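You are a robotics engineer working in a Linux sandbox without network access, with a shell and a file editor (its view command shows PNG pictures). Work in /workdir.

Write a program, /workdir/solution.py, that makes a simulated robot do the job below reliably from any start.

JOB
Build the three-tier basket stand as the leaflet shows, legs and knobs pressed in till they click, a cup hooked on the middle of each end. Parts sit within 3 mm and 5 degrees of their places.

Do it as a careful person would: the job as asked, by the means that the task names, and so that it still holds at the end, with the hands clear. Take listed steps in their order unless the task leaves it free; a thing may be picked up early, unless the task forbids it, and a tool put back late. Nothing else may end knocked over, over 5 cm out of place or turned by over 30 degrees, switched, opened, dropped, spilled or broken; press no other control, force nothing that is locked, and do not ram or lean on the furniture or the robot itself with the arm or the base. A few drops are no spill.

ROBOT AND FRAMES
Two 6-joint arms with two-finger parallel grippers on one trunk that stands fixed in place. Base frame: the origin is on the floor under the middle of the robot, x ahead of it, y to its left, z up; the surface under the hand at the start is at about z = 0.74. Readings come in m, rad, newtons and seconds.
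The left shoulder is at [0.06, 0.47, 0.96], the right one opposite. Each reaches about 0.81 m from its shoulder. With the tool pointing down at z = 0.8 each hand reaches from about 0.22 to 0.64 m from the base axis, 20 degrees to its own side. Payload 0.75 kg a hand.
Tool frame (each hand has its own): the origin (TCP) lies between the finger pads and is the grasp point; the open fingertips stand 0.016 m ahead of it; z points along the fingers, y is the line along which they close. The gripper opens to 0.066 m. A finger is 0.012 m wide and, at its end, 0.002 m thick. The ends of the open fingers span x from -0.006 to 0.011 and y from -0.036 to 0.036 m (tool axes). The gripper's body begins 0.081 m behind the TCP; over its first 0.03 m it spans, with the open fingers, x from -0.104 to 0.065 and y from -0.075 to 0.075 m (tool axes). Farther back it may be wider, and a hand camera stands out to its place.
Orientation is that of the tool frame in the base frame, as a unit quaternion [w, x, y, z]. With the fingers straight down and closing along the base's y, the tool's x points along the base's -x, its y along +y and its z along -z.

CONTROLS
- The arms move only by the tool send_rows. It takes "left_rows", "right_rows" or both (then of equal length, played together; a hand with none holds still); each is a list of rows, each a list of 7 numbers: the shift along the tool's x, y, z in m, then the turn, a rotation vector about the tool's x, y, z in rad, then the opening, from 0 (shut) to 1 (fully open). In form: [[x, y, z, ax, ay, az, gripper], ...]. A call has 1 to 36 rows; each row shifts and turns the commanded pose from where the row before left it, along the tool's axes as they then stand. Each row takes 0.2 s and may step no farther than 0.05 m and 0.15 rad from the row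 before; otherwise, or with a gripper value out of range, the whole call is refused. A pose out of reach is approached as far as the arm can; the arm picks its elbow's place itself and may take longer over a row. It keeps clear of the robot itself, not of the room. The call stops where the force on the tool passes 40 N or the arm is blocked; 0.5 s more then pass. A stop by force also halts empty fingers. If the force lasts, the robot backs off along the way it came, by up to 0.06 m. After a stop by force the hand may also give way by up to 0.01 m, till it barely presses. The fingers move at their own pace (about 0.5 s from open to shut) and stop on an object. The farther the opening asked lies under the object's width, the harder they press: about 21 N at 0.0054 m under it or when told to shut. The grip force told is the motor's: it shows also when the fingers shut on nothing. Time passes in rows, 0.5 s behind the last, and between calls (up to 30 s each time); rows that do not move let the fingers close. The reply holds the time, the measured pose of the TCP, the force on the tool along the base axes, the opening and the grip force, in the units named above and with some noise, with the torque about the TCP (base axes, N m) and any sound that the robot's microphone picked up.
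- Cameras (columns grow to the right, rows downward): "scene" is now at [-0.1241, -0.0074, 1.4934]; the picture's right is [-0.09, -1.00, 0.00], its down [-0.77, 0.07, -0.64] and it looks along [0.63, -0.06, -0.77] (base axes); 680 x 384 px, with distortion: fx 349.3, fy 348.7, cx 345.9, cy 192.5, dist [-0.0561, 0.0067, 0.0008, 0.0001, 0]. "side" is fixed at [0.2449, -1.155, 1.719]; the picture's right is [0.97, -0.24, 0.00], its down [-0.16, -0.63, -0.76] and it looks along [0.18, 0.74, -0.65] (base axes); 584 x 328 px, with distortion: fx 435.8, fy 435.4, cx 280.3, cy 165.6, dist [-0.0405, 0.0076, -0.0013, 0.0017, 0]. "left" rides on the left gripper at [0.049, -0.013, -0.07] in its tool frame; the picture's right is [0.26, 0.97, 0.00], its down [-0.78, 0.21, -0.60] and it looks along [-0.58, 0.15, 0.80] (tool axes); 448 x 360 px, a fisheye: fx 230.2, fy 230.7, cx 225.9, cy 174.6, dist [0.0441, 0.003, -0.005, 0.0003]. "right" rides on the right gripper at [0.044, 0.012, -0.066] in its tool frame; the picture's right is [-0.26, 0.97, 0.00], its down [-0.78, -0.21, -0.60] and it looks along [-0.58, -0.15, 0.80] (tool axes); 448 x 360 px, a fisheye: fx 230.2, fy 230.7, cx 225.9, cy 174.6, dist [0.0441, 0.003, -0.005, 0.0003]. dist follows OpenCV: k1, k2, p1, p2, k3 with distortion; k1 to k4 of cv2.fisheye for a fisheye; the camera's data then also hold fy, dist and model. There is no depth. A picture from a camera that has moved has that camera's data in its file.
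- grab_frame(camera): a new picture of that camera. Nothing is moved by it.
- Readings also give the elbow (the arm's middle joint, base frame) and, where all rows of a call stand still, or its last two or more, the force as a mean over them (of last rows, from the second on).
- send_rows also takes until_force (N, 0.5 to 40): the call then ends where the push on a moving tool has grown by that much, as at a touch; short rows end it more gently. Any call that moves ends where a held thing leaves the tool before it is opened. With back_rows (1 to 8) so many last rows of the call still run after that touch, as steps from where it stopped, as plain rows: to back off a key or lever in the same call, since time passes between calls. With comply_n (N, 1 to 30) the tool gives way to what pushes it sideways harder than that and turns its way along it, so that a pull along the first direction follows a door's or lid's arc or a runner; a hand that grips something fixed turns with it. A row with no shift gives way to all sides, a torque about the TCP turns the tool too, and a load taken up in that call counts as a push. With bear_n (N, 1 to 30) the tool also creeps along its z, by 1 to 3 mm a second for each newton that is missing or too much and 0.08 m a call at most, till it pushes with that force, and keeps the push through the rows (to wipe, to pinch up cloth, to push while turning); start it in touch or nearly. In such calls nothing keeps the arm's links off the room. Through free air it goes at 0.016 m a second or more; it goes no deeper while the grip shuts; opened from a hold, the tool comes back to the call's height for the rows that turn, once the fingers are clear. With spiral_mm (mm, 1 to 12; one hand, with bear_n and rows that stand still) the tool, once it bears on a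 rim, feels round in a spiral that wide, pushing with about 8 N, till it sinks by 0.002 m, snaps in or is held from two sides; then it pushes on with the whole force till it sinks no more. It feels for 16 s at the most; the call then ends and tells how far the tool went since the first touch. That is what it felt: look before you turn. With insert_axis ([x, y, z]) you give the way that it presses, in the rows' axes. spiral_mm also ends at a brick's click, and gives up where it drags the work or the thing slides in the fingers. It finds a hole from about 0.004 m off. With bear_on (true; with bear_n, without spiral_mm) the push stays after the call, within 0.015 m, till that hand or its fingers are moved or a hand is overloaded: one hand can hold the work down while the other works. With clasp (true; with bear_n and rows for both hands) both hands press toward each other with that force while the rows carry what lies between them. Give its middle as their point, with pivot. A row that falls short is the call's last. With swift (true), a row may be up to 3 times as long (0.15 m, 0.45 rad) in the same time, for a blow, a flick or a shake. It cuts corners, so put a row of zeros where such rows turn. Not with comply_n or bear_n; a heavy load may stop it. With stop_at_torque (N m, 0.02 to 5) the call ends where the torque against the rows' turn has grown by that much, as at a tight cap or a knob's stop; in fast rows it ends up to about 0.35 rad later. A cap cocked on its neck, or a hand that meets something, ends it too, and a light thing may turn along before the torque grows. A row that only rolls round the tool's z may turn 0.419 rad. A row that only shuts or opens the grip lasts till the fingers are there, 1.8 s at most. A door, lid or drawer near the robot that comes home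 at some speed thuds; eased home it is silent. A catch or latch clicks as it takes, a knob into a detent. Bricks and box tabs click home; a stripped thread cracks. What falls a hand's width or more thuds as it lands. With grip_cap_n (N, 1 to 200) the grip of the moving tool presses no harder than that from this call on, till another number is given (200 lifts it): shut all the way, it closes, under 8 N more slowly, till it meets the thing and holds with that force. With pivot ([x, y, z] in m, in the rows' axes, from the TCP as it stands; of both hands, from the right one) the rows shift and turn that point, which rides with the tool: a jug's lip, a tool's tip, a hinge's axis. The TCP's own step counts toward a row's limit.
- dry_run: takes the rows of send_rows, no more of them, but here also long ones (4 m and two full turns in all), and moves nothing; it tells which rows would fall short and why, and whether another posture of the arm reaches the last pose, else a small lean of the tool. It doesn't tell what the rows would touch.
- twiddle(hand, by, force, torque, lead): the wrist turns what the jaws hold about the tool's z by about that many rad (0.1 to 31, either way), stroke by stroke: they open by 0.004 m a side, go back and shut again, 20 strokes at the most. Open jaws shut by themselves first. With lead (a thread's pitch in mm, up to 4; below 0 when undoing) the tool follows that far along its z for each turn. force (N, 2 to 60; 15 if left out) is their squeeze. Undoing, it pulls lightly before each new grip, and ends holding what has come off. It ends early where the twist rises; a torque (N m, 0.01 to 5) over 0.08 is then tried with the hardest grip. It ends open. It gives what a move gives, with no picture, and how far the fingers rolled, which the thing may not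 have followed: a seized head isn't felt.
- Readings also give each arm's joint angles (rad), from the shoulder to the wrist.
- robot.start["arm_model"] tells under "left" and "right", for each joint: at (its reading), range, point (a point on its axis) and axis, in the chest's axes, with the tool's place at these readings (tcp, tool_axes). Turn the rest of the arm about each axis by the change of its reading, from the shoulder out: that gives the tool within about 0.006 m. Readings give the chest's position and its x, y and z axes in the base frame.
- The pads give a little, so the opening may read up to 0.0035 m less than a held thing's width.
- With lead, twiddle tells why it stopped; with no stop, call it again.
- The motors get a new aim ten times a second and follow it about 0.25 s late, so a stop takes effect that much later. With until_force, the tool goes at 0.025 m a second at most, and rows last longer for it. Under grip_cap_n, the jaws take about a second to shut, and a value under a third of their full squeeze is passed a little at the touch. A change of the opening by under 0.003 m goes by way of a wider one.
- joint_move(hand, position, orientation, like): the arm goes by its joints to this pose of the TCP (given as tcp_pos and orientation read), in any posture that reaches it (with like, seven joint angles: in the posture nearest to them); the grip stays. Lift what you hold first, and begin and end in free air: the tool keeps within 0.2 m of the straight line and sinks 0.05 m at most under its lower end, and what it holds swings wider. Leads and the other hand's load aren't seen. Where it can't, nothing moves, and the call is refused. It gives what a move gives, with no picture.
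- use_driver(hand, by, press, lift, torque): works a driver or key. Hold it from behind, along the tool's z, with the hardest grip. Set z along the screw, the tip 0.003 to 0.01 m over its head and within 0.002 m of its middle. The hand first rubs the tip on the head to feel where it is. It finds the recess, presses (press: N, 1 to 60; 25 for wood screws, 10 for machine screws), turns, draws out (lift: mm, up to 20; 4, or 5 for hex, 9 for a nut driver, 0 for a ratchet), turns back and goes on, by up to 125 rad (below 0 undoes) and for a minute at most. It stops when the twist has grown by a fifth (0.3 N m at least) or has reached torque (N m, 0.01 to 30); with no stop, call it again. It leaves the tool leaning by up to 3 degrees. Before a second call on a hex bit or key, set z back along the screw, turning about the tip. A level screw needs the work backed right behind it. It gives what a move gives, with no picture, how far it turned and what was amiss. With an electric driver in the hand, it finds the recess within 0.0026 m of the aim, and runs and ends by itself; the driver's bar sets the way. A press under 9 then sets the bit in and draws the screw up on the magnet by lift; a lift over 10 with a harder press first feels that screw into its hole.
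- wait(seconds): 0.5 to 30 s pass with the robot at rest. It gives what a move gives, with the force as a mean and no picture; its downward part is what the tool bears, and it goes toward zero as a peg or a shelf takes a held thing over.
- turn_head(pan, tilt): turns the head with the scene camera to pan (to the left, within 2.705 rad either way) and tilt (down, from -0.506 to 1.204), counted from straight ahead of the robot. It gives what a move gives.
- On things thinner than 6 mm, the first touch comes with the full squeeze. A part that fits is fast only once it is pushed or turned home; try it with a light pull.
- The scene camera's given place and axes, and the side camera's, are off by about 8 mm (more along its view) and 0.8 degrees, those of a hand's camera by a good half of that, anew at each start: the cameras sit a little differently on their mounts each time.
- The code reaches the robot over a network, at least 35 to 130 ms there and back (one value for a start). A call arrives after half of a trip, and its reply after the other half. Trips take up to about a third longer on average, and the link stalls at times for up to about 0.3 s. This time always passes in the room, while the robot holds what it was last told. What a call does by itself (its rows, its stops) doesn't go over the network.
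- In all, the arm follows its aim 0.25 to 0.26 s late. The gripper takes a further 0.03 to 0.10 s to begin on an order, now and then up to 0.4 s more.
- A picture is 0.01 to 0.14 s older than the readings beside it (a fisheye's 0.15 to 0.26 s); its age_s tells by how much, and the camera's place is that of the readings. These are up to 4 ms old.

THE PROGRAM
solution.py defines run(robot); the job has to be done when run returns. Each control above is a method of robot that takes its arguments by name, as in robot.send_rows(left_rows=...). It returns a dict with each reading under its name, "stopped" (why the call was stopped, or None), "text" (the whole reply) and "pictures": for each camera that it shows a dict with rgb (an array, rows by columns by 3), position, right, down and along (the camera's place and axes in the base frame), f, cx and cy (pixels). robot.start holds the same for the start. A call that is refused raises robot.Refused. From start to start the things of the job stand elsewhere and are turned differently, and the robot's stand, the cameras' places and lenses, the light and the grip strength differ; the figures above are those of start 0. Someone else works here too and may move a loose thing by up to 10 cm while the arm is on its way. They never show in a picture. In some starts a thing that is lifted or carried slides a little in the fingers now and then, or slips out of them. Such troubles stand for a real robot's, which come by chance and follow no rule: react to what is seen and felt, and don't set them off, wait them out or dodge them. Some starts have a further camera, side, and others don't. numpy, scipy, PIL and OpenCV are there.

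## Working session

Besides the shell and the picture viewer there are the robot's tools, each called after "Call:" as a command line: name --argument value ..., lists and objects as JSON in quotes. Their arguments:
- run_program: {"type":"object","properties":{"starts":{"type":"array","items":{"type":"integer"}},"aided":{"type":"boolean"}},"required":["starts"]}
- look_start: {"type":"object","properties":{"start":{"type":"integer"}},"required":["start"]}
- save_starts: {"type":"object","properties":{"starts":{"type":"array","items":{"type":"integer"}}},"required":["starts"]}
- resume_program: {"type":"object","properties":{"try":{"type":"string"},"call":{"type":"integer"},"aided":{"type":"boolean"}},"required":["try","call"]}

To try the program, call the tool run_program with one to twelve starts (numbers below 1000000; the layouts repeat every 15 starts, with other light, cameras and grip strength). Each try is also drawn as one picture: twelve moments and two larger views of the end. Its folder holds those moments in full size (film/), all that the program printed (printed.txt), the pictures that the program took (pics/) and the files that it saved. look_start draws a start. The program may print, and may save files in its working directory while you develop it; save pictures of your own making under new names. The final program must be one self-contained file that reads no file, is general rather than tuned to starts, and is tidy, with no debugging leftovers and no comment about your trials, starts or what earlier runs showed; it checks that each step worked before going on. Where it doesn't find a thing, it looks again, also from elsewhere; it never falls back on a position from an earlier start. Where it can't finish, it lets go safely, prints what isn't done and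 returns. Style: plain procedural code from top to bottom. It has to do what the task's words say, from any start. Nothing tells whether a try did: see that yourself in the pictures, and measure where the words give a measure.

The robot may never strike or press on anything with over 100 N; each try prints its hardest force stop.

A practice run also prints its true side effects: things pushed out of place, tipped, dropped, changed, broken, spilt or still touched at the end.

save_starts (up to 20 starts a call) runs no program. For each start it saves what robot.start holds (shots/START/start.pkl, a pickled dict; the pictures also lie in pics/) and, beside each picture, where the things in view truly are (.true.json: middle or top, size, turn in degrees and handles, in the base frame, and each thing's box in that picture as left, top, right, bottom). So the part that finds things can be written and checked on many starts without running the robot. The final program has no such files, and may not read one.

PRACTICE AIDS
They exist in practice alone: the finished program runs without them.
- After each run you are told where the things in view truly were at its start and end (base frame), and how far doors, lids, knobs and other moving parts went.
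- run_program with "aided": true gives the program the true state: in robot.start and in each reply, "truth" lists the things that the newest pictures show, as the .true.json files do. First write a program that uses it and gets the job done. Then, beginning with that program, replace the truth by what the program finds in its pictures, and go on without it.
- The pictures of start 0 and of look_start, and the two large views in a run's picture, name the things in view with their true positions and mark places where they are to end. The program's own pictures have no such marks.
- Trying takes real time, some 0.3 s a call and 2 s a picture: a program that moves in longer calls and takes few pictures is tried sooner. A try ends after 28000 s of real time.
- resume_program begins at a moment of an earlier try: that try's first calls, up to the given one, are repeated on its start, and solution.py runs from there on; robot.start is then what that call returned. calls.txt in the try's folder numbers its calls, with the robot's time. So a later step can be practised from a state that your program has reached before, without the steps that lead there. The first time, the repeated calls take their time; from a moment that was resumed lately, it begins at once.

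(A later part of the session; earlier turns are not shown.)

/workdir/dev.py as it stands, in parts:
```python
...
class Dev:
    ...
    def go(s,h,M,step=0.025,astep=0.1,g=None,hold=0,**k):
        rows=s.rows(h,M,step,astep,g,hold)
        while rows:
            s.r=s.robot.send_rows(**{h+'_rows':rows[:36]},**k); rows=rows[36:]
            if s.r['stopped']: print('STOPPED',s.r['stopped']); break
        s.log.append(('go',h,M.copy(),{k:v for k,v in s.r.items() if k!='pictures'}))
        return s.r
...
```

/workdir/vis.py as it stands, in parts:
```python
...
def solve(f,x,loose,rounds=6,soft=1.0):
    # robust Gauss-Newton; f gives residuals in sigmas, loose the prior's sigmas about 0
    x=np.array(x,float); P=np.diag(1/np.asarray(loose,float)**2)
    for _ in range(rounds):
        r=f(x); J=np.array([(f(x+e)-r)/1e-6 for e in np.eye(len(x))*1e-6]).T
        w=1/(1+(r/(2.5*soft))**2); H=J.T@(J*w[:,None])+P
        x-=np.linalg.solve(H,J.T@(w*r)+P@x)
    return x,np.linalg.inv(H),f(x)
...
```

```bash
cd /workdir
mkdir -p src old; mv t[0-9]*.py old/; cat > src/a_geometry.py <<'E'
"""Builds the three-tier basket stand: legs, yellow basket, legs, green basket, knobs, cups."""
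import itertools
from types import SimpleNamespace

import cv2
import numpy as np
from scipy.spatial.transform import Rotation

# ---------------------------------------------------------------- geometry

EX, EY, EZ = np.eye(3)


class GiveUp(Exception):
    """A step can't be done."""


def rot(v):
    return cv2.Rodrigues(np.asarray(v, float))[0]


def rot_y(a):
    c, s = np.cos(a), np.sin(a)
    return np.array([[c, 0, s], [0, 1, 0], [-s, 0, c]])


def rot_z(a):
    c, s = np.cos(a), np.sin(a)
    return np.array([[c, -s, 0], [s, c, 0], [0, 0, 1]])


def frame(R=np.eye(3), p=(0, 0, 0)):
    M = np.eye(4)
    M[:3, :3], M[:3, 3] = R, p
    return M


def inv(M):
    return frame(M[:3, :3].T, -M[:3, :3].T @ M[:3, 3])


def app(M, P):
    return np.asarray(P) @ M[:3, :3].T + M[:3, 3]


def moved(M, v):
    return frame(M[:3, :3], M[:3, 3] + v)


def shift(x):
    """The frame of six numbers: a step and a rotation vector."""
    return frame(rot(x[3:6]), x[:3])


def gap(M):
    return np.r_[M[:3, 3], Rotation.from_matrix(M[:3, :3]).as_rotvec()]


def unit(v):
    return v / (np.linalg.norm(v, axis=-1, keepdims=True) + 1e-12)


def heading(v):
    return np.arctan2(v[1], v[0])


def level(M):
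    return frame(rot_z(heading(M[:3, 0])), M[:3, 3])


def lean(M):
    return np.arccos(np.clip(M[2, 2], -1, 1))


def pointing(azimuth, tilt, roll=0.0):
    """Tool axes with the fingers tilted from straight down toward the azimuth."""
    return rot_z(azimuth) @ rot_y(np.pi - tilt) @ rot_z(roll)


def fit(f, x, loose, rounds=6, soft=2.5):
    """Robust least squares. f gives residuals in sigmas, loose the sigmas of x about zero."""
    x = np.array(x, float)
    prior = np.diag(1 / np.asarray(loose, float) ** 2)
    for _ in range(rounds):
        r = f(x)
        J = np.array([(f(x + e) - r) / 1e-6 for e in np.eye(len(x)) * 1e-6]).T
        w = 1 / (1 + (r / soft) ** 2)
        H = J.T @ (J * w[:, None]) + prior
        x -= np.linalg.solve(H, J.T @ (w * r) + prior @ x)
    return x, np.linalg.inv(H), f(x)
E
cat > src/b_arm.py <<'E'
# ---------------------------------------------------------------- arms

UPPER_ARM, ELBOW_BEND, FOREARM, HAND = np.hypot(0.3, 0.06), np.arctan2(0.06, 0.3), 0.3, 0.2
LOWEST = np.array([-1.9, -1.3, 0.47, -2.0, 0.22, -2.85])
HIGHEST = np.array([1.9, 1.17, 2.9, 2.0, 2.1, 2.85])
STIFFNESS = np.array([86.0, 265.0, 240.0, 21.0, 78.0, 21.0])
FULL_OPENING = 0.066

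robot = None
arms = {}
heard = []


def chain(arm, q):
    """The tool's frame, and a point on each joint's axis and the axes, at joint angles q."""
    s = arm.side
    waist = rot_z(s * q[0])
    elbow = arm.shoulder + waist @ rot_y(q[1] + ELBOW_BEND)[:, 2] * UPPER_ARM
    fore = waist @ rot_y(q[1] + q[2])
    wrist = elbow + fore[:, 2] * FOREARM
    rolled = fore @ rot_z(s * q[3])
    R = rolled @ rot_y(q[4]) @ rot_z(s * q[5])
    return (frame(R, wrist + R[:, 2] * HAND),
            np.array([arm.shoulder, arm.shoulder, elbow, wrist, wrist, wrist]),
            np.array([s * EZ, waist[:, 1], waist[:, 1], s * fore[:, 2], rolled[:, 1], s * R[:, 2]]))


def fk(arm, q):
    return chain(arm, q)[0]


def ik(arm, M):
    d = M[:3, 3] - M[:3, 2] * HAND - arm.shoulder
    span = min(np.linalg.norm(d), UPPER_ARM + FOREARM - 1e-5)
    azimuth, slope = heading(d), np.arctan2(np.hypot(d[0], d[1]), d[2])
    a = np.arccos((UPPER_ARM ** 2 + span ** 2 - FOREARM ** 2) / (2 * UPPER_ARM * span))
    b = np.arccos((FOREARM ** 2 + span ** 2 - UPPER_ARM ** 2) / (2 * FOREARM * span))
    W = (rot_z(azimuth) @ rot_y(slope + b)).T @ M[:3, :3]
    roll, pitch = heading(W[:, 2]), lean(W)
    spin = heading(((rot_z(roll) @ rot_y(pitch)).T @ W)[:, 0])
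    s = arm.side
    return np.array([s * azimuth, slope - a - ELBOW_BEND, a + b + ELBOW_BEND, s * roll, pitch, s * spin])


def jacobian(arm, q):
    M, points, axes = chain(arm, q)
    return np.vstack([np.cross(axes, M[:3, 3] - points).T, axes.T])


def weight(arm, q):
    """The torque of the arm's own weight on each joint, in N m."""
    M, points, axes = chain(arm, q)
    places = [(1.8, points[2], 2), (1.0, points[3], 3), (0.8, points[3] + 0.1 * M[:3, 2], 6)]
    return sum(9.8 * mass * (np.arange(6) < joints) * (axes[:, 1] * (p - points)[:, 0] - axes[:, 0] * (p - points)[:, 1])
               for mass, p, joints in places)


def misreading(arm, q):
    """By how much the true joint angles exceed the read ones."""
    return arm.offset + arm.flex * weight(arm, q)


def true_pose(arm, q=None):
    q = arm.q if q is None else q
    return fk(arm, q + misreading(arm, q))


def joints_for(arm, M):
    """The joint readings at which the tool truly has the pose M, or None if out of reach."""
    q = ik(arm, M)
    if np.any(q < LOWEST) or np.any(q > HIGHEST):
        return None
    return q - misreading(arm, q - arm.offset)


def read_pose(reply, hand):
    w, x, y, z = reply[hand + "_orientation"]
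    return frame(Rotation.from_quat([x, y, z, w]).as_matrix(), reply[hand + "_tcp_pos"])


def note(reply):
    """Takes over the readings of a reply."""
    for arm in arms.values():
        arm.q = ik(arm, read_pose(reply, arm.name))
        arm.force = np.array(reply[arm.name + "_force"])
        arm.opening = reply[arm.name + "_opening"]
    heard.extend(line for line in reply["text"].splitlines() if "sound" in line or "heard" in line)
    return reply


def play(arm, q):
    """The middle and the half width of the band within which a joint rests off its command."""
    load = weight(arm, q)
    return (arm.droop - load * [0, 0.0017, 0.0011, 0.004, 0.005, 0],
            [0.0048, 0.003, 0.004, 0.003, 0.003, 0.005] + np.abs(load) * [0, 0.0008, 0.0007, 0, 0, 0])


def command_for(arm, goal, start):
    """The command that brings each joint from start to rest at goal, in spite of its friction."""
    middle, band = play(arm, goal)
    return goal + middle + band * np.clip((goal - start) / 0.0008, -1, 1)


def learn_droop(arm, before):
    middle, band = play(arm, arm.q)
    off, step = arm.command - arm.q - middle, arm.q - before
    arm.droop = arm.droop + np.where(np.abs(step) > 0.002, 0.7 * (off - band * np.sign(step)),
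                                     off - np.clip(off, -band, band))


def set_command(arm, command):
    M = fk(arm, command)
    x, y, z, w = Rotation.from_matrix(M[:3, :3]).as_quat()
    reply = note(robot.joint_move(hand=arm.name, position=M[:3, 3].tolist(), orientation=[w, x, y, z],
                                  like=np.insert(command, 2, 0).tolist()))
    arm.command = command
    return reply


def rows_through(arm, commands, speed):
    """Rows that lead through joint commands, easing in and out; speed in m a second."""
    points = np.array([arm.command] + list(commands))
    fine = np.vstack([np.linspace(a, b, 12, endpoint=False) for a, b in zip(points, points[1:])] + [points[-1:]])
    poses = [fk(arm, q) for q in fine]
    steps = np.array([gap(inv(a) @ b) for a, b in zip(poses, poses[1:])])
    length = np.r_[0, np.cumsum(np.maximum.reduce([np.linalg.norm(steps[:, :3], axis=1), np.full(len(steps), 1e-7),
                                                   np.linalg.norm(steps[:, 3:], axis=1) / 3,
                                                   np.abs(np.diff(fine, axis=0)).max(axis=1) / 4]))]
    count = int(np.ceil(length[-1] / (0.2 * speed)))
    pace = np.r_[0.3, 0.7, np.ones(count - 1), 0.6, 0.25] if count > 2 else np.ones(count)
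    at = np.r_[0, np.cumsum(pace)] / pace.sum() * length[-1]
    poses = [fk(arm, q) for q in np.array([np.interp(at, length, column) for column in fine.T]).T]
    return [gap(inv(a) @ b).tolist() + [arm.grip] for a, b in zip(poses, poses[1:])]


def send(arm, commands, speed=0.2, rest=0):
    """Leads the command through the joint angles. False if the arm was stopped."""
    rows = rows_through(arm, commands, speed) + [[0.0] * 6 + [arm.grip]] * rest
    for first in range(0, len(rows), 36):
        reply = note(robot.send_rows(**{arm.name + "_rows": rows[first:first + 36]}))
        if reply["stopped"]:
            print("The %s arm was stopped: %s" % (arm.name, reply["stopped"]))
            set_command(arm, arm.q + play(arm, arm.q)[0])
            return False
    arm.command = np.array(commands[-1])
    return True


def follow(arm, path, speed=0.2):
    """Moves through free air along joint angles. False if the arm was stopped."""
    path = [arm.q] + list(path)
    if not send(arm, [command_for(arm, b, a) for a, b in zip(path, path[1:])], speed, rest=1):
        return False
    learn_droop(arm, path[-2])
    return True


def line(arm, goal, start=None):
    """Joint angles along the straight way of the tool to a true pose, or None if out of reach."""
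    start = true_pose(arm) if start is None else start
    x = gap(inv(start) @ goal)
    count = 1 + int(np.linalg.norm(x[:3]) / 0.025 + np.linalg.norm(x[3:]) / 0.2)
    ways = [start @ shift(x * k / count) for k in range(1, count + 1)]
    return [q - misreading(arm, q - arm.offset) for q in (ik(arm, M) for M in ways)]


def settle(arm, goal, within=0.0008, point=(0, 0, 0), speed=0.1, tries=4):
    """Brings the tool straight to a true pose, till a point of it is within so much of its place."""
    for _ in range(tries):
        if not follow(arm, line(arm, goal), speed):
            return False
        if np.linalg.norm(app(true_pose(arm), point) - app(goal, point)) < within:
            break
    return True


def set_grip(arm, opening, cap=None):
    arm.grip = float(np.clip(opening / FULL_OPENING, 0, 1))
    options = {} if cap is None else {"grip_cap_n": cap}
    note(robot.send_rows(**{arm.name + "_rows": [[0.0] * 6 + [arm.grip]] * 2}, **options))


def camera_frame(picture):
    u, _, vt = np.linalg.svd(np.array([picture["right"], picture["down"], picture["along"]], float).T)
    return frame(u @ vt, picture["position"])


def begin(the_robot):
    global robot
    robot = the_robot
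    start = robot.start
    for name, side in (("left", -1), ("right", 1)):
        mount = inv(read_pose(start, name)) @ camera_frame(start["pictures"][name])
        arms[name] = SimpleNamespace(
            name=name, side=side, grip=1.0, held=None, offset=np.zeros(6), flex=np.zeros(6), droop=np.zeros(6),
            shoulder=np.add(start["arm_model"][name]["point"][1], start["chest position"]),
            stated_mount=mount, mount=mount, lens=start["pictures"][name])
    note(start)
    for arm in arms.values():
        set_command(arm, arm.q + play(arm, arm.q)[0])
E
cat > src/c_vision.py <<'E'
# ---------------------------------------------------------------- pictures

def project(lens, P):
    x, y, z = np.moveaxis(np.asarray(P, float), -1, 0)
    k = lens["dist"]
    if lens["model"] == "fisheye":
        r = np.hypot(x, y) + 1e-12
        t = np.arctan2(r, z)
        t2 = t * t
        s = t * (1 + t2 * (k[0] + t2 * (k[1] + t2 * (k[2] + t2 * k[3])))) / r
        u, v = x * s, y * s
    else:
        a, b = x / z, y / z
        r2 = a * a + b * b
        s = 1 + r2 * (k[0] + r2 * (k[1] + r2 * k[4]))
        u = a * s + 2 * k[2] * a * b + k[3] * (r2 + 2 * a * a)
        v = b * s + k[2] * (r2 + 2 * b * b) + 2 * k[3] * a * b
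    return np.stack([lens["f"] * u + lens["cx"], lens["fy"] * v + lens["cy"]], -1)


def rays(lens, uv):
    """Unit directions of pixels, in the camera's axes."""
    want = (np.asarray(uv, float) - [lens["cx"], lens["cy"]]) / [lens["f"], lens["fy"]]
    flat = want.copy()
    for _ in range(12):
        r = np.linalg.norm(flat, axis=-1, keepdims=True) + 1e-12
        if lens["model"] == "fisheye":
            D = np.concatenate([flat / r * np.sin(r), np.cos(r)], -1)
        else:
            D = np.concatenate([flat, np.ones_like(r)], -1)
        flat += want - (project(lens, D) - [lens["cx"], lens["cy"]]) / [lens["f"], lens["fy"]]
    return unit(D)


def pixels(image, uv):
    """The image's values at fractional pixels."""
    flat = np.asarray(uv, np.float32).reshape(-1, 2)
    grid = np.pad(flat, ((0, -len(flat) % 256), (0, 0))).reshape(-1, 256, 2)
    out = cv2.remap(image, grid, None, cv2.INTER_LINEAR, borderMode=cv2.BORDER_REPLICATE)
    return out.reshape((-1,) + image.shape[2:])[:len(flat)].reshape(np.shape(uv)[:-1] + image.shape[2:])


def in_picture(picture, P, margin=6):
    uv = project(picture, P)
    height, width = picture["rgb"].shape[:2]
    return (P[..., 2] > 0.01) & np.all((uv > margin) & (uv < [width - margin, height - margin]), -1)


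def paint(picture, colour):
    """How strongly each pixel has a part's colour."""
    r, g, b = np.moveaxis(picture["rgb"].astype(np.float32), 2, 0)
    return np.maximum(0, {"pink": np.minimum(r - g, 2.6 * (b - g) + 12), "yellow": np.minimum(r, g) - 1.55 * b,
                          "green": g - np.maximum(r, b), "blue": b - np.maximum(r, g)}[colour])


def grab(camera):
    return robot.grab_frame(camera=camera)["pictures"][camera]


def snap(arm):
    """A picture of the hand's camera, with the joint readings that belong to it."""
    picture = dict(grab(arm.name))
    picture.update(hand=arm.name, q=ik(arm, camera_frame(picture) @ inv(arm.stated_mount)), opening=arm.opening)
    return picture


def eye(picture):
    """Where a picture was truly taken from."""
    if "hand" not in picture:
        return picture.get("eye", camera_frame(picture))
    arm = arms[picture["hand"]]
    return true_pose(arm, picture["q"]) @ arm.mount


def edge_normals(lens, M, P, D):
    """Pixels of edge points P that run along D, and the normals of the edges there."""
    uv = project(lens, app(M, P))
    along = unit(project(lens, app(M, P + D * 1e-4)) - uv)
    return uv, np.stack([-along[..., 1], along[..., 0]], -1)


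def parabola_top(a, b, c):
    return np.clip(0.5 * (a - c) / (a - 2 * b + c - 1e-9), -1, 1)


def steepest(image, uv, n, reach):
    """How far along n the image rises most, and by how much."""
    s = np.arange(-reach - 1.5, reach + 1.6, 0.5)
    A = pixels(image, uv[:, None] + s[:, None] * n[:, None])
    rise = (A[:, 4:] - A[:, :-4] + A[:, 3:-1] - A[:, 1:-3]) / 3
    m, i = np.arange(len(uv)), rise[:, 1:-1].argmax(1) + 1
    return s[2:-2][i] + 0.5 * parabola_top(rise[m, i - 1], rise[m, i], rise[m, i + 1]), rise[m, i]


# ---------------------------------------------------------------- seeing baskets

RIM = 0.035
HALF = np.array([0.1005, 0.0705])
TUBES = np.array([[a * 0.091, b * 0.061, RIM] for a in (-1, 1) for b in (-1, 1)])
GRID, GRID_PITCH, GRID_HEIGHT = np.array([13, 10]), np.array([0.012263, 0.013026]), 0.0044
WALL = np.array([0.0986, 0.0686])
SLOT_ROWS = [(s * WALL[0] * EX + 0.0177 * EZ + np.outer(np.arange(8) - 3.5, 0.01102 * EY), EY) for s in (-1, 1)] + \
            [(s * WALL[1] * EY + 0.0177 * EZ + np.outer(np.arange(13) - 6, 0.01137 * EX), EX) for s in (-1, 1)]
PATCH_STEP = 0.0006


def patch_grid(w, h):
    return np.meshgrid(np.arange(-w, w + 1) * PATCH_STEP, np.arange(-h, h + 1) * PATCH_STEP)


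def stencil(w, h, distance):
    image = np.clip(distance(*patch_grid(w, h)) / PATCH_STEP + 0.5, 0, 1)
    return cv2.GaussianBlur(image.astype(np.float32), (0, 0), 1.1)


HOLE_STENCIL = stencil(10, 10, lambda x, y: np.maximum(abs(x), abs(y)) - 0.0031)
SLOT_STENCIL = stencil(9, 22, lambda x, y: np.maximum(abs(x) - 0.0027, abs(y) - 0.009))
TUBE_STENCIL = stencil(15, 15, lambda x, y: np.hypot(x, y) - 0.006)
TUBE_MASK = (np.hypot(*patch_grid(15, 15)) < 0.0085).astype(np.float32)


def floor_holes(extra=0):
    cells = np.mgrid[-extra:GRID[0] + extra, -extra:GRID[1] + extra].reshape(2, -1).T
    return cells, np.c_[(cells - (GRID - 1) / 2) * GRID_PITCH, np.full(len(cells), GRID_HEIGHT)]


def match(picture, image, M, centres, e1, e2, template, reach, mask=None, slant=0.3):
    """Seeks a flat mark near each centre; gives the numbers of those found and their pixels."""
    view = unit(inv(M)[:3, 3] - centres)
    tried = np.flatnonzero(in_picture(picture, app(M, centres)) & (abs(view @ np.cross(e1, e2)) > slant))
    if not len(tried):
        return tried, np.zeros((0, 2))
    x, y = patch_grid(template.shape[1] // 2 + reach, template.shape[0] // 2 + reach)
    spread = (x[..., None] * e1 + y[..., None] * e2) @ M[:3, :3].T
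    patches = pixels(image, project(picture, app(M, centres[tried])[:, None, None] + spread))
    score = cv2.matchTemplate(patches.reshape(-1, x.shape[1]), template, cv2.TM_CCOEFF_NORMED, mask=mask)
    k = 2 * reach + 1
    score = np.pad(np.nan_to_num(score, posinf=0, neginf=0), ((0, template.shape[0] - 1), (0, 0)))
    score = score.reshape(len(tried), -1, k)[:, :k]
    m = np.arange(len(tried))
    j, i = np.unravel_index(score.reshape(len(tried), -1).argmax(1), (k, k))
    good = (np.minimum(i, j) > 0) & (np.maximum(i, j) < k - 1) & (score[m, j, i] > 0.72) & (patches.std((1, 2)) > 2.5)
    m, i, j = m[good], i[good], j[good]
    a = i - reach + parabola_top(score[m, j, i - 1], score[m, j, i], score[m, j, i + 1])
    b = j - reach + parabola_top(score[m, j - 1, i], score[m, j, i], score[m, j + 1, i])
    found = centres[tried[m]] + PATCH_STEP * (a[:, None] * e1 + b[:, None] * e2)
    return tried[m], project(picture, app(M, found))


def basket_marks(picture, image, M, reach):
    """Floor holes (kind 0), tube mouths (1) and wall slots (2): places, pixels and kinds."""
    sets = [(floor_holes()[1], EX, EY, HOLE_STENCIL, reach, None, 0.3), (TUBES, EX, EY, TUBE_STENCIL, reach + 1, TUBE_MASK, 0.3)]
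    sets += [(centres, along, EZ, SLOT_STENCIL, reach, None, 0.5) for centres, along in SLOT_ROWS]
    found = [match(picture, image, M, *s) for s in sets]
    return (np.vstack([s[0][i] for s, (i, _) in zip(sets, found)]), np.vstack([uv for _, uv in found]),
            np.concatenate([np.full(len(i), min(n, 2)) for n, (i, _) in enumerate(found)]))


def pose_from_marks(picture, M, P, uv, sigma, soft=2.5, loose=(0.03,) * 3 + (0.1,) * 3):
    x, cov, r = fit(lambda x: ((project(picture, app(M @ shift(x), P)) - uv) / sigma).ravel(), np.zeros(6), loose, soft=soft)
    return M @ shift(x), cov, np.hypot(*r.reshape(-1, 2).T) < 3


def lock_on(picture, image, M):
    """From a rough pose: grows a match of the floor's grid, then finds where the grid begins."""
    cells, holes = floor_holes(4)
    seeds = []
    for phase in itertools.product((0, 0.5), repeat=2):
        trial = M @ frame(p=[*(phase * GRID_PITCH), 0])
        found = holes[match(picture, image, trial, holes, EX, EY, HOLE_STENCIL, 7)[0]]
        if len(found) >= 8:
            company = (np.linalg.norm(found[:, None] - found, axis=2) < 0.02).sum(1)
            merit = company - 10 * np.linalg.norm(found - found.mean(0), axis=1)
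            seeds.append((merit.max(), trial, found[merit.argmax()]))
    if not seeds:
        return None
    _, M, seed = max(seeds, key=lambda s: s[0])
    for radius in (0.02, 0.035, 0.06, 0.2):
        near = np.flatnonzero(np.linalg.norm(holes - seed, axis=1) < radius)
        i, uv = match(picture, image, M, holes[near], EX, EY, HOLE_STENCIL, 7 if radius < 0.05 else 5)
        if len(i) < 4:
            return None
        M, _, good = pose_from_marks(picture, M, holes[near[i]], uv, 0.35, soft=7)
    got = cells[near[i[good]]]
    shifts = np.mgrid[-4:5, -4:5].reshape(2, -1).T
    votes = np.array([np.all((got >= d) & (got < d + GRID), 1).sum() for d in shifts])
    trials = []
    for d, vote in zip(shifts, votes):
        if vote >= votes.max() - 2:
            trial = M @ frame(p=[*(d * GRID_PITCH), 0])
            kind = basket_marks(picture, image, trial, 3)[2]
            trials.append((vote + 6 * (kind == 1).sum() + 0.5 * (kind == 2).sum() - 0.01 * d @ d, trial))
    return max(trials, key=lambda t: t[0])[1]


def see_basket(picture, colour, guess, search=True):
    """A basket's pose in the camera's frame, from a guess of its pose in the room; or None."""
    image = paint(picture, colour)
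    M = inv(eye(picture)) @ guess
    if search:
        M = lock_on(picture, image, M)
    if M is None:
        return None
    for reach in (5, 3):
        P, uv, kind = basket_marks(picture, image, M, reach)
        if len(P) < 10:
            return None
        M, cov, good = pose_from_marks(picture, M, P, uv, np.array([0.35, 0.3, 0.8])[kind, None])
    count = [int((good & (kind == k)).sum()) for k in range(3)]
    return SimpleNamespace(picture=picture, colour=colour, pose=M, cov=cov, count=count)
E
cat > src/d_calib.py <<'E'
# ---------------------------------------------------------------- calibration

FINGER_OUTLINE = np.array([[0.01405, 0.04446, -0.012], [0.00883, 0.03342, 0.01368],
                           [-0.00108, 0.033, 0.01273], [-0.01778, 0.03749, -0.035]])
TABLE_HEIGHT, MAT_THICKNESS = 0.74, 0.009

baskets = {}
sightings = []


def finger_edges():
    points, directions = [], []
    for s in (-1, 1):
        corners = FINGER_OUTLINE * [1, s, 1]
        for a, b, n in zip(corners, corners[1:], (8, 4, 14)):
            points.append(np.linspace(a, b, n + 2)[1:-1])
            directions.append(np.tile(s * unit(b - a), (n, 1)))
    return np.vstack(points), np.vstack(directions)


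def find_mount(arm, pictures):
    """Finds where the camera sits on the hand, from the outline of the open fingers."""
    image = np.mean([p["rgb"].mean(2) for p in pictures], 0).astype(np.float32)
    P, D = finger_edges()
    stated = arm.stated_mount
    n = edge_normals(arm.lens, inv(stated), P, D)[1]
    steps = np.mgrid[-28:29:1.5, -20:21:1.5, -28:29:1.5].reshape(3, -1).T / 1000
    uv = project(arm.lens, app(inv(stated), P[::2] - steps[:, None]))
    dark = np.clip(1.6 - cv2.GaussianBlur(image, (0, 0), 1) / (0.45 * np.percentile(image, 70)), 0, 1)
    step = steps[(pixels(dark, uv - 3 * n[::2]) - pixels(dark, uv + 3 * n[::2])).sum(1).argmax()]
    x = np.r_[step, 0, 0, 0]

    def mount(x):
        return frame(stated[:3, :3] @ rot(x[3:]), stated[:3, 3] + x[:3])

    for reach in (7, 4, 2, 2):
        uv, n = edge_normals(arm.lens, inv(mount(x)), P, D)
        edge = uv + n * steepest(image, uv, n, reach)[0][:, None]
        x, cov, r = fit(lambda x: ((project(arm.lens, app(inv(mount(x)), P)) - edge) * n).sum(1) / (0.2 * reach),
                        x, [0.015] * 3 + [0.005] * 3)
    arm.mount = arm.finger_mount = mount(x)
    return np.median(np.abs(r)) < 1.5


def calibrate():
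    """Fits the joints' misreadings, the cameras' mounts and the baskets' places to all sightings."""
    names = sorted({s.colour for s in sightings})
    first = {name: level(baskets[name]) for name in names}
    seen = []
    for s in sightings:
        arm, q = arms[s.picture["hand"]], s.picture["q"]
        noise = 2 * s.cov + np.diag([0.0004] * 3 + [0.0025] * 3) ** 2
        seen.append((arm, q, weight(arm, q), s, np.linalg.cholesky(np.linalg.inv(noise)).T))

    def unpack(x):
        for k, arm in enumerate(arms.values()):
            y = x[18 * k:18 * k + 18]
            arm.offset, arm.flex, arm.mount = y[:6], y[6:12], arm.finger_mount @ shift(y[12:])
        for k, name in enumerate(names):
            dx, dy, turn = x[37 + 3 * k:40 + 3 * k]
            baskets[name] = frame(first[name][:3, :3] @ rot_z(turn),
                                  [*(first[name][:2, 3] + [dx, dy]), TABLE_HEIGHT + MAT_THICKNESS + x[36]])

    def residuals(x):
        unpack(x)
        return np.concatenate([scale @ gap(inv(fk(arm, q + arm.offset + arm.flex * load) @ arm.mount @ s.pose)
                                           @ baskets[s.colour]) for arm, q, load, s, scale in seen])

    loose = ([0.03, 0.015, 0.015, 0.05, 0.03, 0.05] + [1e-6, 0.0005, 0.0005, 0.005, 0.005, 1e-6]
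             + [0.0004, 0.0004, 0.0008] + [0.004] * 3) * 2 + [0.004] + [0.05, 0.05, 0.3] * len(names)
    x = fit(residuals, np.zeros(len(loose)), loose, rounds=3, soft=60)[0]
    x, _, r = fit(residuals, x, loose, rounds=4)
    unpack(x)
    return np.linalg.norm(r.reshape(-1, 6), axis=1)
E
cat > devhooks.py <<'E'
# ---- dev hooks
import pickle, time, sys, os
np.set_printoptions(linewidth=200, suppress=True, precision=1)
DEV = SimpleNamespace(calls=0, pics=[], truth=None, t=0)
class Tap:
    def __init__(s, r): s.r = r; s.start = r.start; s.Refused = r.Refused
    def __getattr__(s, n):
        f = getattr(s.r, n)
        def g(**k):
            DEV.calls += 1; r = f(**k)
            if r.get('truth'): DEV.truth = r['truth']
            if 't' in r: DEV.t = r['t']
            DEV.reply = r
            return r
        return g
_snap = snap
def snap(arm):
    p = _snap(arm); p['call'] = DEV.calls; p['truth'] = DEV.truth; DEV.pics.append(p); return p
STATE = ['arms', 'baskets', 'sightings', 'things', 'stand']
def checkpoint(name):
    g = globals(); pickle.dump({k: g[k] for k in STATE if k in g}, open(f'ck_{name}.pkl', 'wb')); print('CHECKPOINT', name, 'call', DEV.calls, 't', DEV.t)
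def restore(r, path):
    global robot
    robot = r; g = globals()
    for k, v in pickle.load(open(path, 'rb')).items():
        if isinstance(v, dict): g[k].clear(); g[k].update(v)
        elif isinstance(v, list): g[k][:] = v
        else: g[k].__dict__.update(v.__dict__)
def dump(): pickle.dump(DEV.pics, open('pics.pkl', 'wb'))
def truth(name, near=None):
    c = [t for t in DEV.truth if name in t['name']]
    return c if near is None else min(c, key=lambda t: np.linalg.norm(np.subtract(t['centre'][:len(near)], near)))
def mm(v): return np.round(np.asarray(v) * 1000, 1)
E
cat > build.py <<'E'
import sys,glob
parts=[open(f).read().rstrip('\n')+'\n' for f in sorted(glob.glob('/workdir/src/*.py'))]
dev=open('/workdir/devhooks.py').read()
open('/workdir/lib.py','w').write('\n\n'.join(parts+[dev]))
if len(sys.argv)>1: parts+=[dev,open(sys.argv[1]).read()]
open('/workdir/solution.py','w').write('\n\n'.join(parts))
E
cat > exp1.py <<'E'
def run(r):
    r=Tap(r); DEV.truth=r.start['truth']; begin(r)
    legs=np.array([t['centre'] for t in truth('leg')]); 
    baskets['pink']=frame(rot_z(-np.pi/2),[legs[0,0]-0.055,(legs[:,1].max()+legs[:,1].min())/2,0.749])
    for n in('yellow','green'):
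        t=truth(n)[0]; baskets[n]=frame(rot_z(np.radians(t['yaw'])),[*t['centre'][:2],0.749])
    park={h:ik(a,frame(pointing(a.side*0.3,0),[0.33,-a.side*0.45,1.05])) for h,a in arms.items()}
    follow(arms['left'],[park['left']]); rng=np.random.default_rng(0); pics={}
    for h,own in(('right','green'),('left','yellow')):
        a=arms[h]; pics[h]=[]
        for name,n in((own,4),('pink',8)):
            k=0; tgt=baskets[name][:3,3]
            while k<n:
                R=pointing(heading(tgt-a.shoulder)+rng.uniform(-.7,.7),rng.uniform(-.3,.8),rng.uniform(-1,1)*(1.3 if k%2 else .3))
                v=R@a.mount[:3,:3]@np.array([0,-0.33,0.94]); p=tgt-v*rng.uniform(.17,.32)-R@a.mount[:3,3]; q=joints_for(a,frame(R,p))
                if q is None or p[2]<0.885 or v[2]>-0.6 or p[0]>tgt[0]+.02: continue
                follow(a,[q]); e=mm(true_pose(a)[:3,3]-p); pics[h].append(snap(a)); k+=1
                print(h,name,'miss',e,'droop',mm(a.droop),'moved since',mm(pics[h][-1]['q']-a.q))
        follow(a,[park[h]])
        print('mount',find_mount(a,pics[h]),mm(a.mount[:3,3]))
    for h,own in(('right','green'),('left','yellow')):
        for p in pics[h]:
            for name in(own,'pink'):
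                s=see_basket(p,name,baskets[name])
                if s and s.count[0]>40: sightings.append(s); print(h,name,s.count,end='; ')
    print(calibrate())
    for a in arms.values(): print(np.degrees(a.offset),a.flex*1000,mm(gap(inv(a.finger_mount)@a.mount)))
    for n,M in baskets.items(): print(n,mm(M[:3,3]),np.degrees(heading(M[:3,0])))
    checkpoint('cal'); dump()
E
python3 build.py exp1.py; python3 -c "import lib"
```

```text
(no output)
```

Call:
run_program --starts '[0,9]' --aided true

```text
start 0: the program ran to its end; ended at 92 s after 53 calls; force stops 0; side effects: none; picture: runs/008_start0/film.png
truly, at the start (base frame, m): yellow tier basket middle [0.403, 0.241, 0.766], turned -47.0 degrees; green tier basket middle [0.41, -0.365, 0.766], turned -90.0 degrees; hook-on cup middle [0.508, -0.568, 0.762], turned -168.0 degrees; hook-on cup middle [0.662, 0.276, 0.762], turned -15.0 degrees; push-in leg middle [0.565, 0.035, 0.793], turned -90.0 degrees; push-in leg middle [0.565, 0.082, 0.793], turned -90.0 degrees; push-in leg middle [0.565, 0.129, 0.793], turned -90.0 degrees; push-in leg middle [0.565, 0.176, 0.793], turned -90.0 degrees; push-in leg middle [0.565, -0.255, 0.793], turned -90.0 degrees; push-in leg middle [0.565, -0.302, 0.793], turned -90.0 degrees; push-in leg middle [0.565, -0.349, 0.793], turned -90.0 degrees; push-in leg middle [0.565, -0.396, 0.793], turned -90.0 degrees; corner knob middle [0.597, -0.101, 0.764], turned -159.0 degrees; corner knob middle [0.311, -0.243, 0.764], turned -24.0 degrees; corner knob middle [0.448, 0.022, 0.764], turned -152.0 degrees; corner knob middle [0.401, -0.062, 0.764], turned 9.0 degrees
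truly, at the end (base frame, m): yellow tier basket middle [0.403, 0.241, 0.766], turned -47.0 degrees; green tier basket middle [0.41, -0.365, 0.766], turned -90.0 degrees; hook-on cup middle [0.508, -0.568, 0.762], turned -168.0 degrees; hook-on cup middle [0.662, 0.276, 0.762], turned -15.0 degrees; push-in leg middle [0.565, 0.035, 0.793], turned -90.0 degrees; push-in leg middle [0.565, 0.082, 0.793], turned -90.0 degrees; push-in leg middle [0.565, 0.129, 0.793], turned -90.0 degrees; push-in leg middle [0.565, 0.176, 0.793], turned -90.0 degrees; push-in leg middle [0.565, -0.255, 0.793], turned -90.0 degrees; push-in leg middle [0.565, -0.302, 0.793], turned -90.0 degrees; push-in leg middle [0.565, -0.349, 0.793], turned -90.0 degrees; push-in leg middle [0.565, -0.396, 0.793], turned -90.0 degrees; corner knob middle [0.597, -0.101, 0.764], turned -159.0 degrees; corner knob middle [0.311, -0.243, 0.764], turned -24.0 degrees; corner knob middle [0.448, 0.022, 0.764], turned -152.0 degrees; corner knob middle [0.401, -0.062, 0.764], turned 9.0 degrees

left yellow miss [-0.4 -1.2  1. ] droop [ 0.2 -0.9  0.4  1.5 -8.2 -2.2] moved since [-0.4  0.9 -1.7  0.7 -0.5  0.4]
left yellow miss [ 1.3 -0.4  0.1] droop [ 2.  -1.3  0.4  1.6 -3.3  3. ] moved since [ 1.5 -0.8  0.6 -1.9  1.   3.5]
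left yellow miss [-1.1 -0.7 -1.3] droop [ 0.8 -4.   0.1  0.1 -5.   0. ] moved since [-1.   0.  -0.2  1.9 -0.1 -1.6]
left pink miss [-1.1 -1.4  1.2] droop [-2.1 -2.3  0.2  3.8 -4.3 -3.7] moved since [-0.1  2.3 -3.7  1.3  0.7  1. ]
left pink miss [ 1.2  2.9 -1. ] droop [  1.6   2.4 -11.9   0.5   5.5  -3.2] moved since [-0.2  1.1 -3.3 -0.1  2.8 -0.8]
left pink miss [-0.5 -2.8  0.9] droop [-0.6 -2.3 -0.8  1.5 -3.4 -5.3] moved since [ 0.2 -0.2 -1.3 -1.  -0.5  2.1]
left pink miss [-0.5  0.5  2. ] droop [  0.2  -2.3   4.6  -2.4 -10.5   0.2] moved since [ 0.1 -1.9  3.4 -0.8 -3.2  0.7]
left pink miss [-0.2 -0.2 -0.5] droop [-1.6  0.3 -1.3  1.9 -3.5 -2.7] moved since [ 0.6  1.  -2.2 -0.1 -0.   2.3]
left pink miss [ 0.3  0.9 -0.8] droop [-0.1  3.  -7.6 -0.6 -0.7  1.2] moved since [-0.6 -0.1  0.3  0.5 -0.4  1. ]
left pink miss [-1.5 -1.1 -0.7] droop [ -3.    2.1  -8.1   4.1   0.3 -12. ] moved since [-0.5  1.2 -0.6 -1.9 -1.8  1.6]
left pink miss [-0.2 -0.3  0.6] droop [-2.7  0.4 -3.1  2.7 -5.9 -8. ] moved since [ 0.4  1.1 -1.9  0.3 -0.  -0.1]
mount True [ 32.2  -9.9 -61.1]
right green [111, 3, 17]; right green [128, 2, 8]; right green [114, 3, 13]; right green [122, 2, 12]; right green [51, 1, 9]; right pink [117, 3, 14]; right pink [125, 2, 12]; right green [57, 1, 10]; right pink [104, 2, 13]; right pink [117, 3, 17]; right green [56, 1, 3]; right pink [95, 2, 13]; right pink [101, 2, 13]; right green [79, 1, 6]; right pink [123, 3, 0]; right green [65, 1, 0]; right pink [115, 3, 12]; left yellow [130, 2, 8]; left yellow [128, 2, 8]; left yellow [122, 1, 18]; left yellow [125, 1, 8]; left pink [115, 3, 8]; left pink [116, 2, 19]; left pink [115, 2, 7]; left pink [117, 2, 20]; left pink [116, 2, 5]; left pink [117, 2, 13]; left pink [112, 2, 20]; left pink [116, 3, 8]; [1.  1.6 1.1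 2.3 1.4 2.6 1.3 2.5 2.  1.9 3.6 1.9 1.8 3.  2.4 2.  1.4 1.  2.2 1.9 2.3 2.2 1.3 1.8 1.  0.8 2.3 1.5 3.6]
[ 0.5  0.1 -0.2 -1.8  1.7  0.6] [ 0.  -0.1  0.1  2.9 -3.5  0. ] [-0.4 -0.2  0.4  5.  -0.4  1.1]
[ 1.3  0.3 -0.2 -2.9  0.5  3.5] [ 0.  -0.  -0.2  1.6  1.7  0. ] [-0.  -0.   0.1 -3.1 -0.5  0.2]
pink [ 496.6 -107.8  749.4] -89.5526026923257
yellow [398.7 243.1 749.4] -46.91960383712847
green [ 408.9 -364.9  749.4] -89.4511109817373
CHECKPOINT cal call 53 t 91.6

start 9: the program ran to its end; ended at 89 s after 53 calls; force stops 0; side effects: none; picture: runs/008_start9/film.png
truly, at the start (base frame, m): yellow tier basket middle [0.469, 0.213, 0.766], turned 104.0 degrees; green tier basket middle [0.449, -0.404, 0.766], turned -124.0 degrees; hook-on cup middle [0.639, -0.572, 0.765], turned 105.0 degrees; hook-on cup middle [0.483, 0.038, 0.771], turned 110.0 degrees; push-in leg middle [0.615, -0.015, 0.793], turned -90.0 degrees; push-in leg middle [0.615, 0.032, 0.793], turned -90.0 degrees; push-in leg middle [0.615, 0.079, 0.793], turned -90.0 degrees; push-in leg middle [0.615, 0.126, 0.793], turned -90.0 degrees; push-in leg middle [0.615, -0.305, 0.793], turned -90.0 degrees; push-in leg middle [0.615, -0.352, 0.793], turned -90.0 degrees; push-in leg middle [0.615, -0.399, 0.793], turned -90.0 degrees; push-in leg middle [0.615, -0.446, 0.793], turned -90.0 degrees; corner knob middle [0.448, -0.156, 0.764], turned 0.0 degrees; corner knob middle [0.369, -0.01, 0.764], turned 167.0 degrees; corner knob middle [0.35, 0.056, 0.755], turned 147.0 degrees; corner knob middle [0.454, -0.064, 0.764], turned -144.0 degrees
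truly, at the end (base frame, m): yellow tier basket middle [0.469, 0.213, 0.766], turned 104.0 degrees; green tier basket middle [0.449, -0.404, 0.766], turned -124.0 degrees; hook-on cup middle [0.639, -0.572, 0.765], turned 105.0 degrees; hook-on cup middle [0.483, 0.038, 0.771], turned 110.0 degrees; push-in leg middle [0.615, -0.015, 0.793], turned -90.0 degrees; push-in leg middle [0.615, 0.032, 0.793], turned -90.0 degrees; push-in leg middle [0.615, 0.079, 0.793], turned -90.0 degrees; push-in leg middle [0.615, 0.126, 0.793], turned -90.0 degrees; push-in leg middle [0.615, -0.305, 0.793], turned -90.0 degrees; push-in leg middle [0.615, -0.352, 0.793], turned -90.0 degrees; push-in leg middle [0.615, -0.399, 0.793], turned -90.0 degrees; push-in leg middle [0.615, -0.446, 0.793], turned -90.0 degrees; corner knob middle [0.448, -0.156, 0.764], turned 0.0 degrees; corner knob middle [0.369, -0.01, 0.764], turned 167.0 degrees; corner knob middle [0.35, 0.056, 0.755], turned 147.0 degrees; corner knob middle [0.454, -0.064, 0.764], turned -144.0 degrees
since [ 0.6  0.9 -0.8 -1.7 -0.8  1.1]
left yellow miss [-0.7  1.3  0.5] droop [ 0.5  0.8 -5.1 -1.6  1.2  2.9] moved since [-0.4  0.5 -0.3 -0.2 -0.8 -1. ]
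left yellow miss [-0.2  0.6 -0.7] droop [ 0.8 -0.9 -3.5  1.9 -2.   0.8] moved since [ 0.6  0.6 -0.9 -3.  -2.3  2.3]
left yellow miss [ 0.4 -0.5 -1.5] droop [ 0.4 -2.5 -5.3  1.6  2.6  3.6] moved since [-1.9  0.9 -2.1 -0.2  1.4 -3.2]
left pink miss [-0.4  1.4  0.2] droop [  1.7   1.  -11.3  -0.1   3.    3.1] moved since [-0.2  2.6 -5.  -0.4  2.2  1.2]
left pink miss [-0.9 -1.4  0.7] droop [ 0.2 -0.1 -7.5 -1.2  0.4 -0. ] moved since [-0.7  0.5 -0.5 -0.5 -0.9 -0.2]
left pink miss [0.9 0.2 1.7] droop [ 0.6 -0.9 -2.5 -0.1 -3.6 -0.2] moved since [-0.9 -0.6  0.1 -0.3  0.5 -1.8]
left pink miss [ 1.  -0.2 -0.2] droop [-0.  -1.4 -2.5  4.9 -0.1 -4.8] moved since [-0.5  0.3 -0.1  1.2  0.2 -1.5]
left pink miss [-0.4 -0.3  1.4] droop [-0.5  1.  -4.6  4.3  1.8 -4.5] moved since [-0.6  0.6 -1.1 -1.5 -0.6 -1. ]
left pink miss [-1.5 -0.4 -0.3] droop [-0.7 -0.4 -1.3 -0.5 -4.6  2.7] moved since [-1.3  0.7 -0.8 -0.4  0.8 -2. ]
left pink miss [-0.1  0.8 -0.7] droop [-0.3  0.4 -4.1 -0.2 -4.1 -0.5] moved since [-0.6  2.7 -3.9  0.1  1.4 -2.6]
left pink miss [ 2.1 -0.9  0.1] droop [ 0.2 -3.5  2.8  2.1 -3.5 -0.3] moved since [-0.4  1.1 -0.8 -0.  -1.  -0.3]
mount True [ 49.  -13.  -75.9]
right green [128, 3, 12]; right green [125, 3, 8]; right green [130, 4, 10]; right green [125, 3, 16]; right pink [117, 3, 13]; right pink [128, 2, 18]; right green [46, 2, 5]; right pink [104, 3, 13]; right pink [117, 2, 19]; right green [45, 0, 0]; right pink [103, 2, 14]; right pink [100, 1, 15]; right green [62, 2, 8]; right pink [117, 4, 13]; right pink [121, 3, 16]; left yellow [125, 1, 8]; left yellow [116, 2, 11]; left yellow [122, 1, 8]; left yellow [129, 2, 17]; left pink [102, 2, 6]; left pink [113, 3, 20]; left pink [102, 2, 17]; left pink [116, 3, 20]; left pink [113, 2, 16]; left pink [114, 2, 18]; left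 pink [112, 2, 11]; left pink [114, 2, 19]; [ 1.4  0.9  1.2  1.8  1.7  1.7  1.5  1.3  1.  83.2  1.9  1.1  2.4  1.   1.2  2.   1.5  3.6  1.9  1.7  1.8  2.1  1.   1.3  0.8  0.9  0.7]
[-0.9 -0.3  0.3  3.4 -1.7 -0.8] [ 0.  -0.   0.   3.2 -4.9  0. ] [-0.2 -0.2  0.3 -0.  -1.1  0.6]
[ 1.9  0.6 -0.6 -6.2  0.  -1.1] [ 0.   0.  -0.2  1.2 -2.   0. ] [ 0.3  0.1  0.2 -1.5 -0.1 -2.1]
pink [ 552.9 -163.2  748.5] -90.12418904057196
yellow [473.1 210.1 748.5] 104.0289998996376
green [ 451.7 -408.1  748.5] -124.39459434130124
CHECKPOINT cal call 53 t 88.9
```

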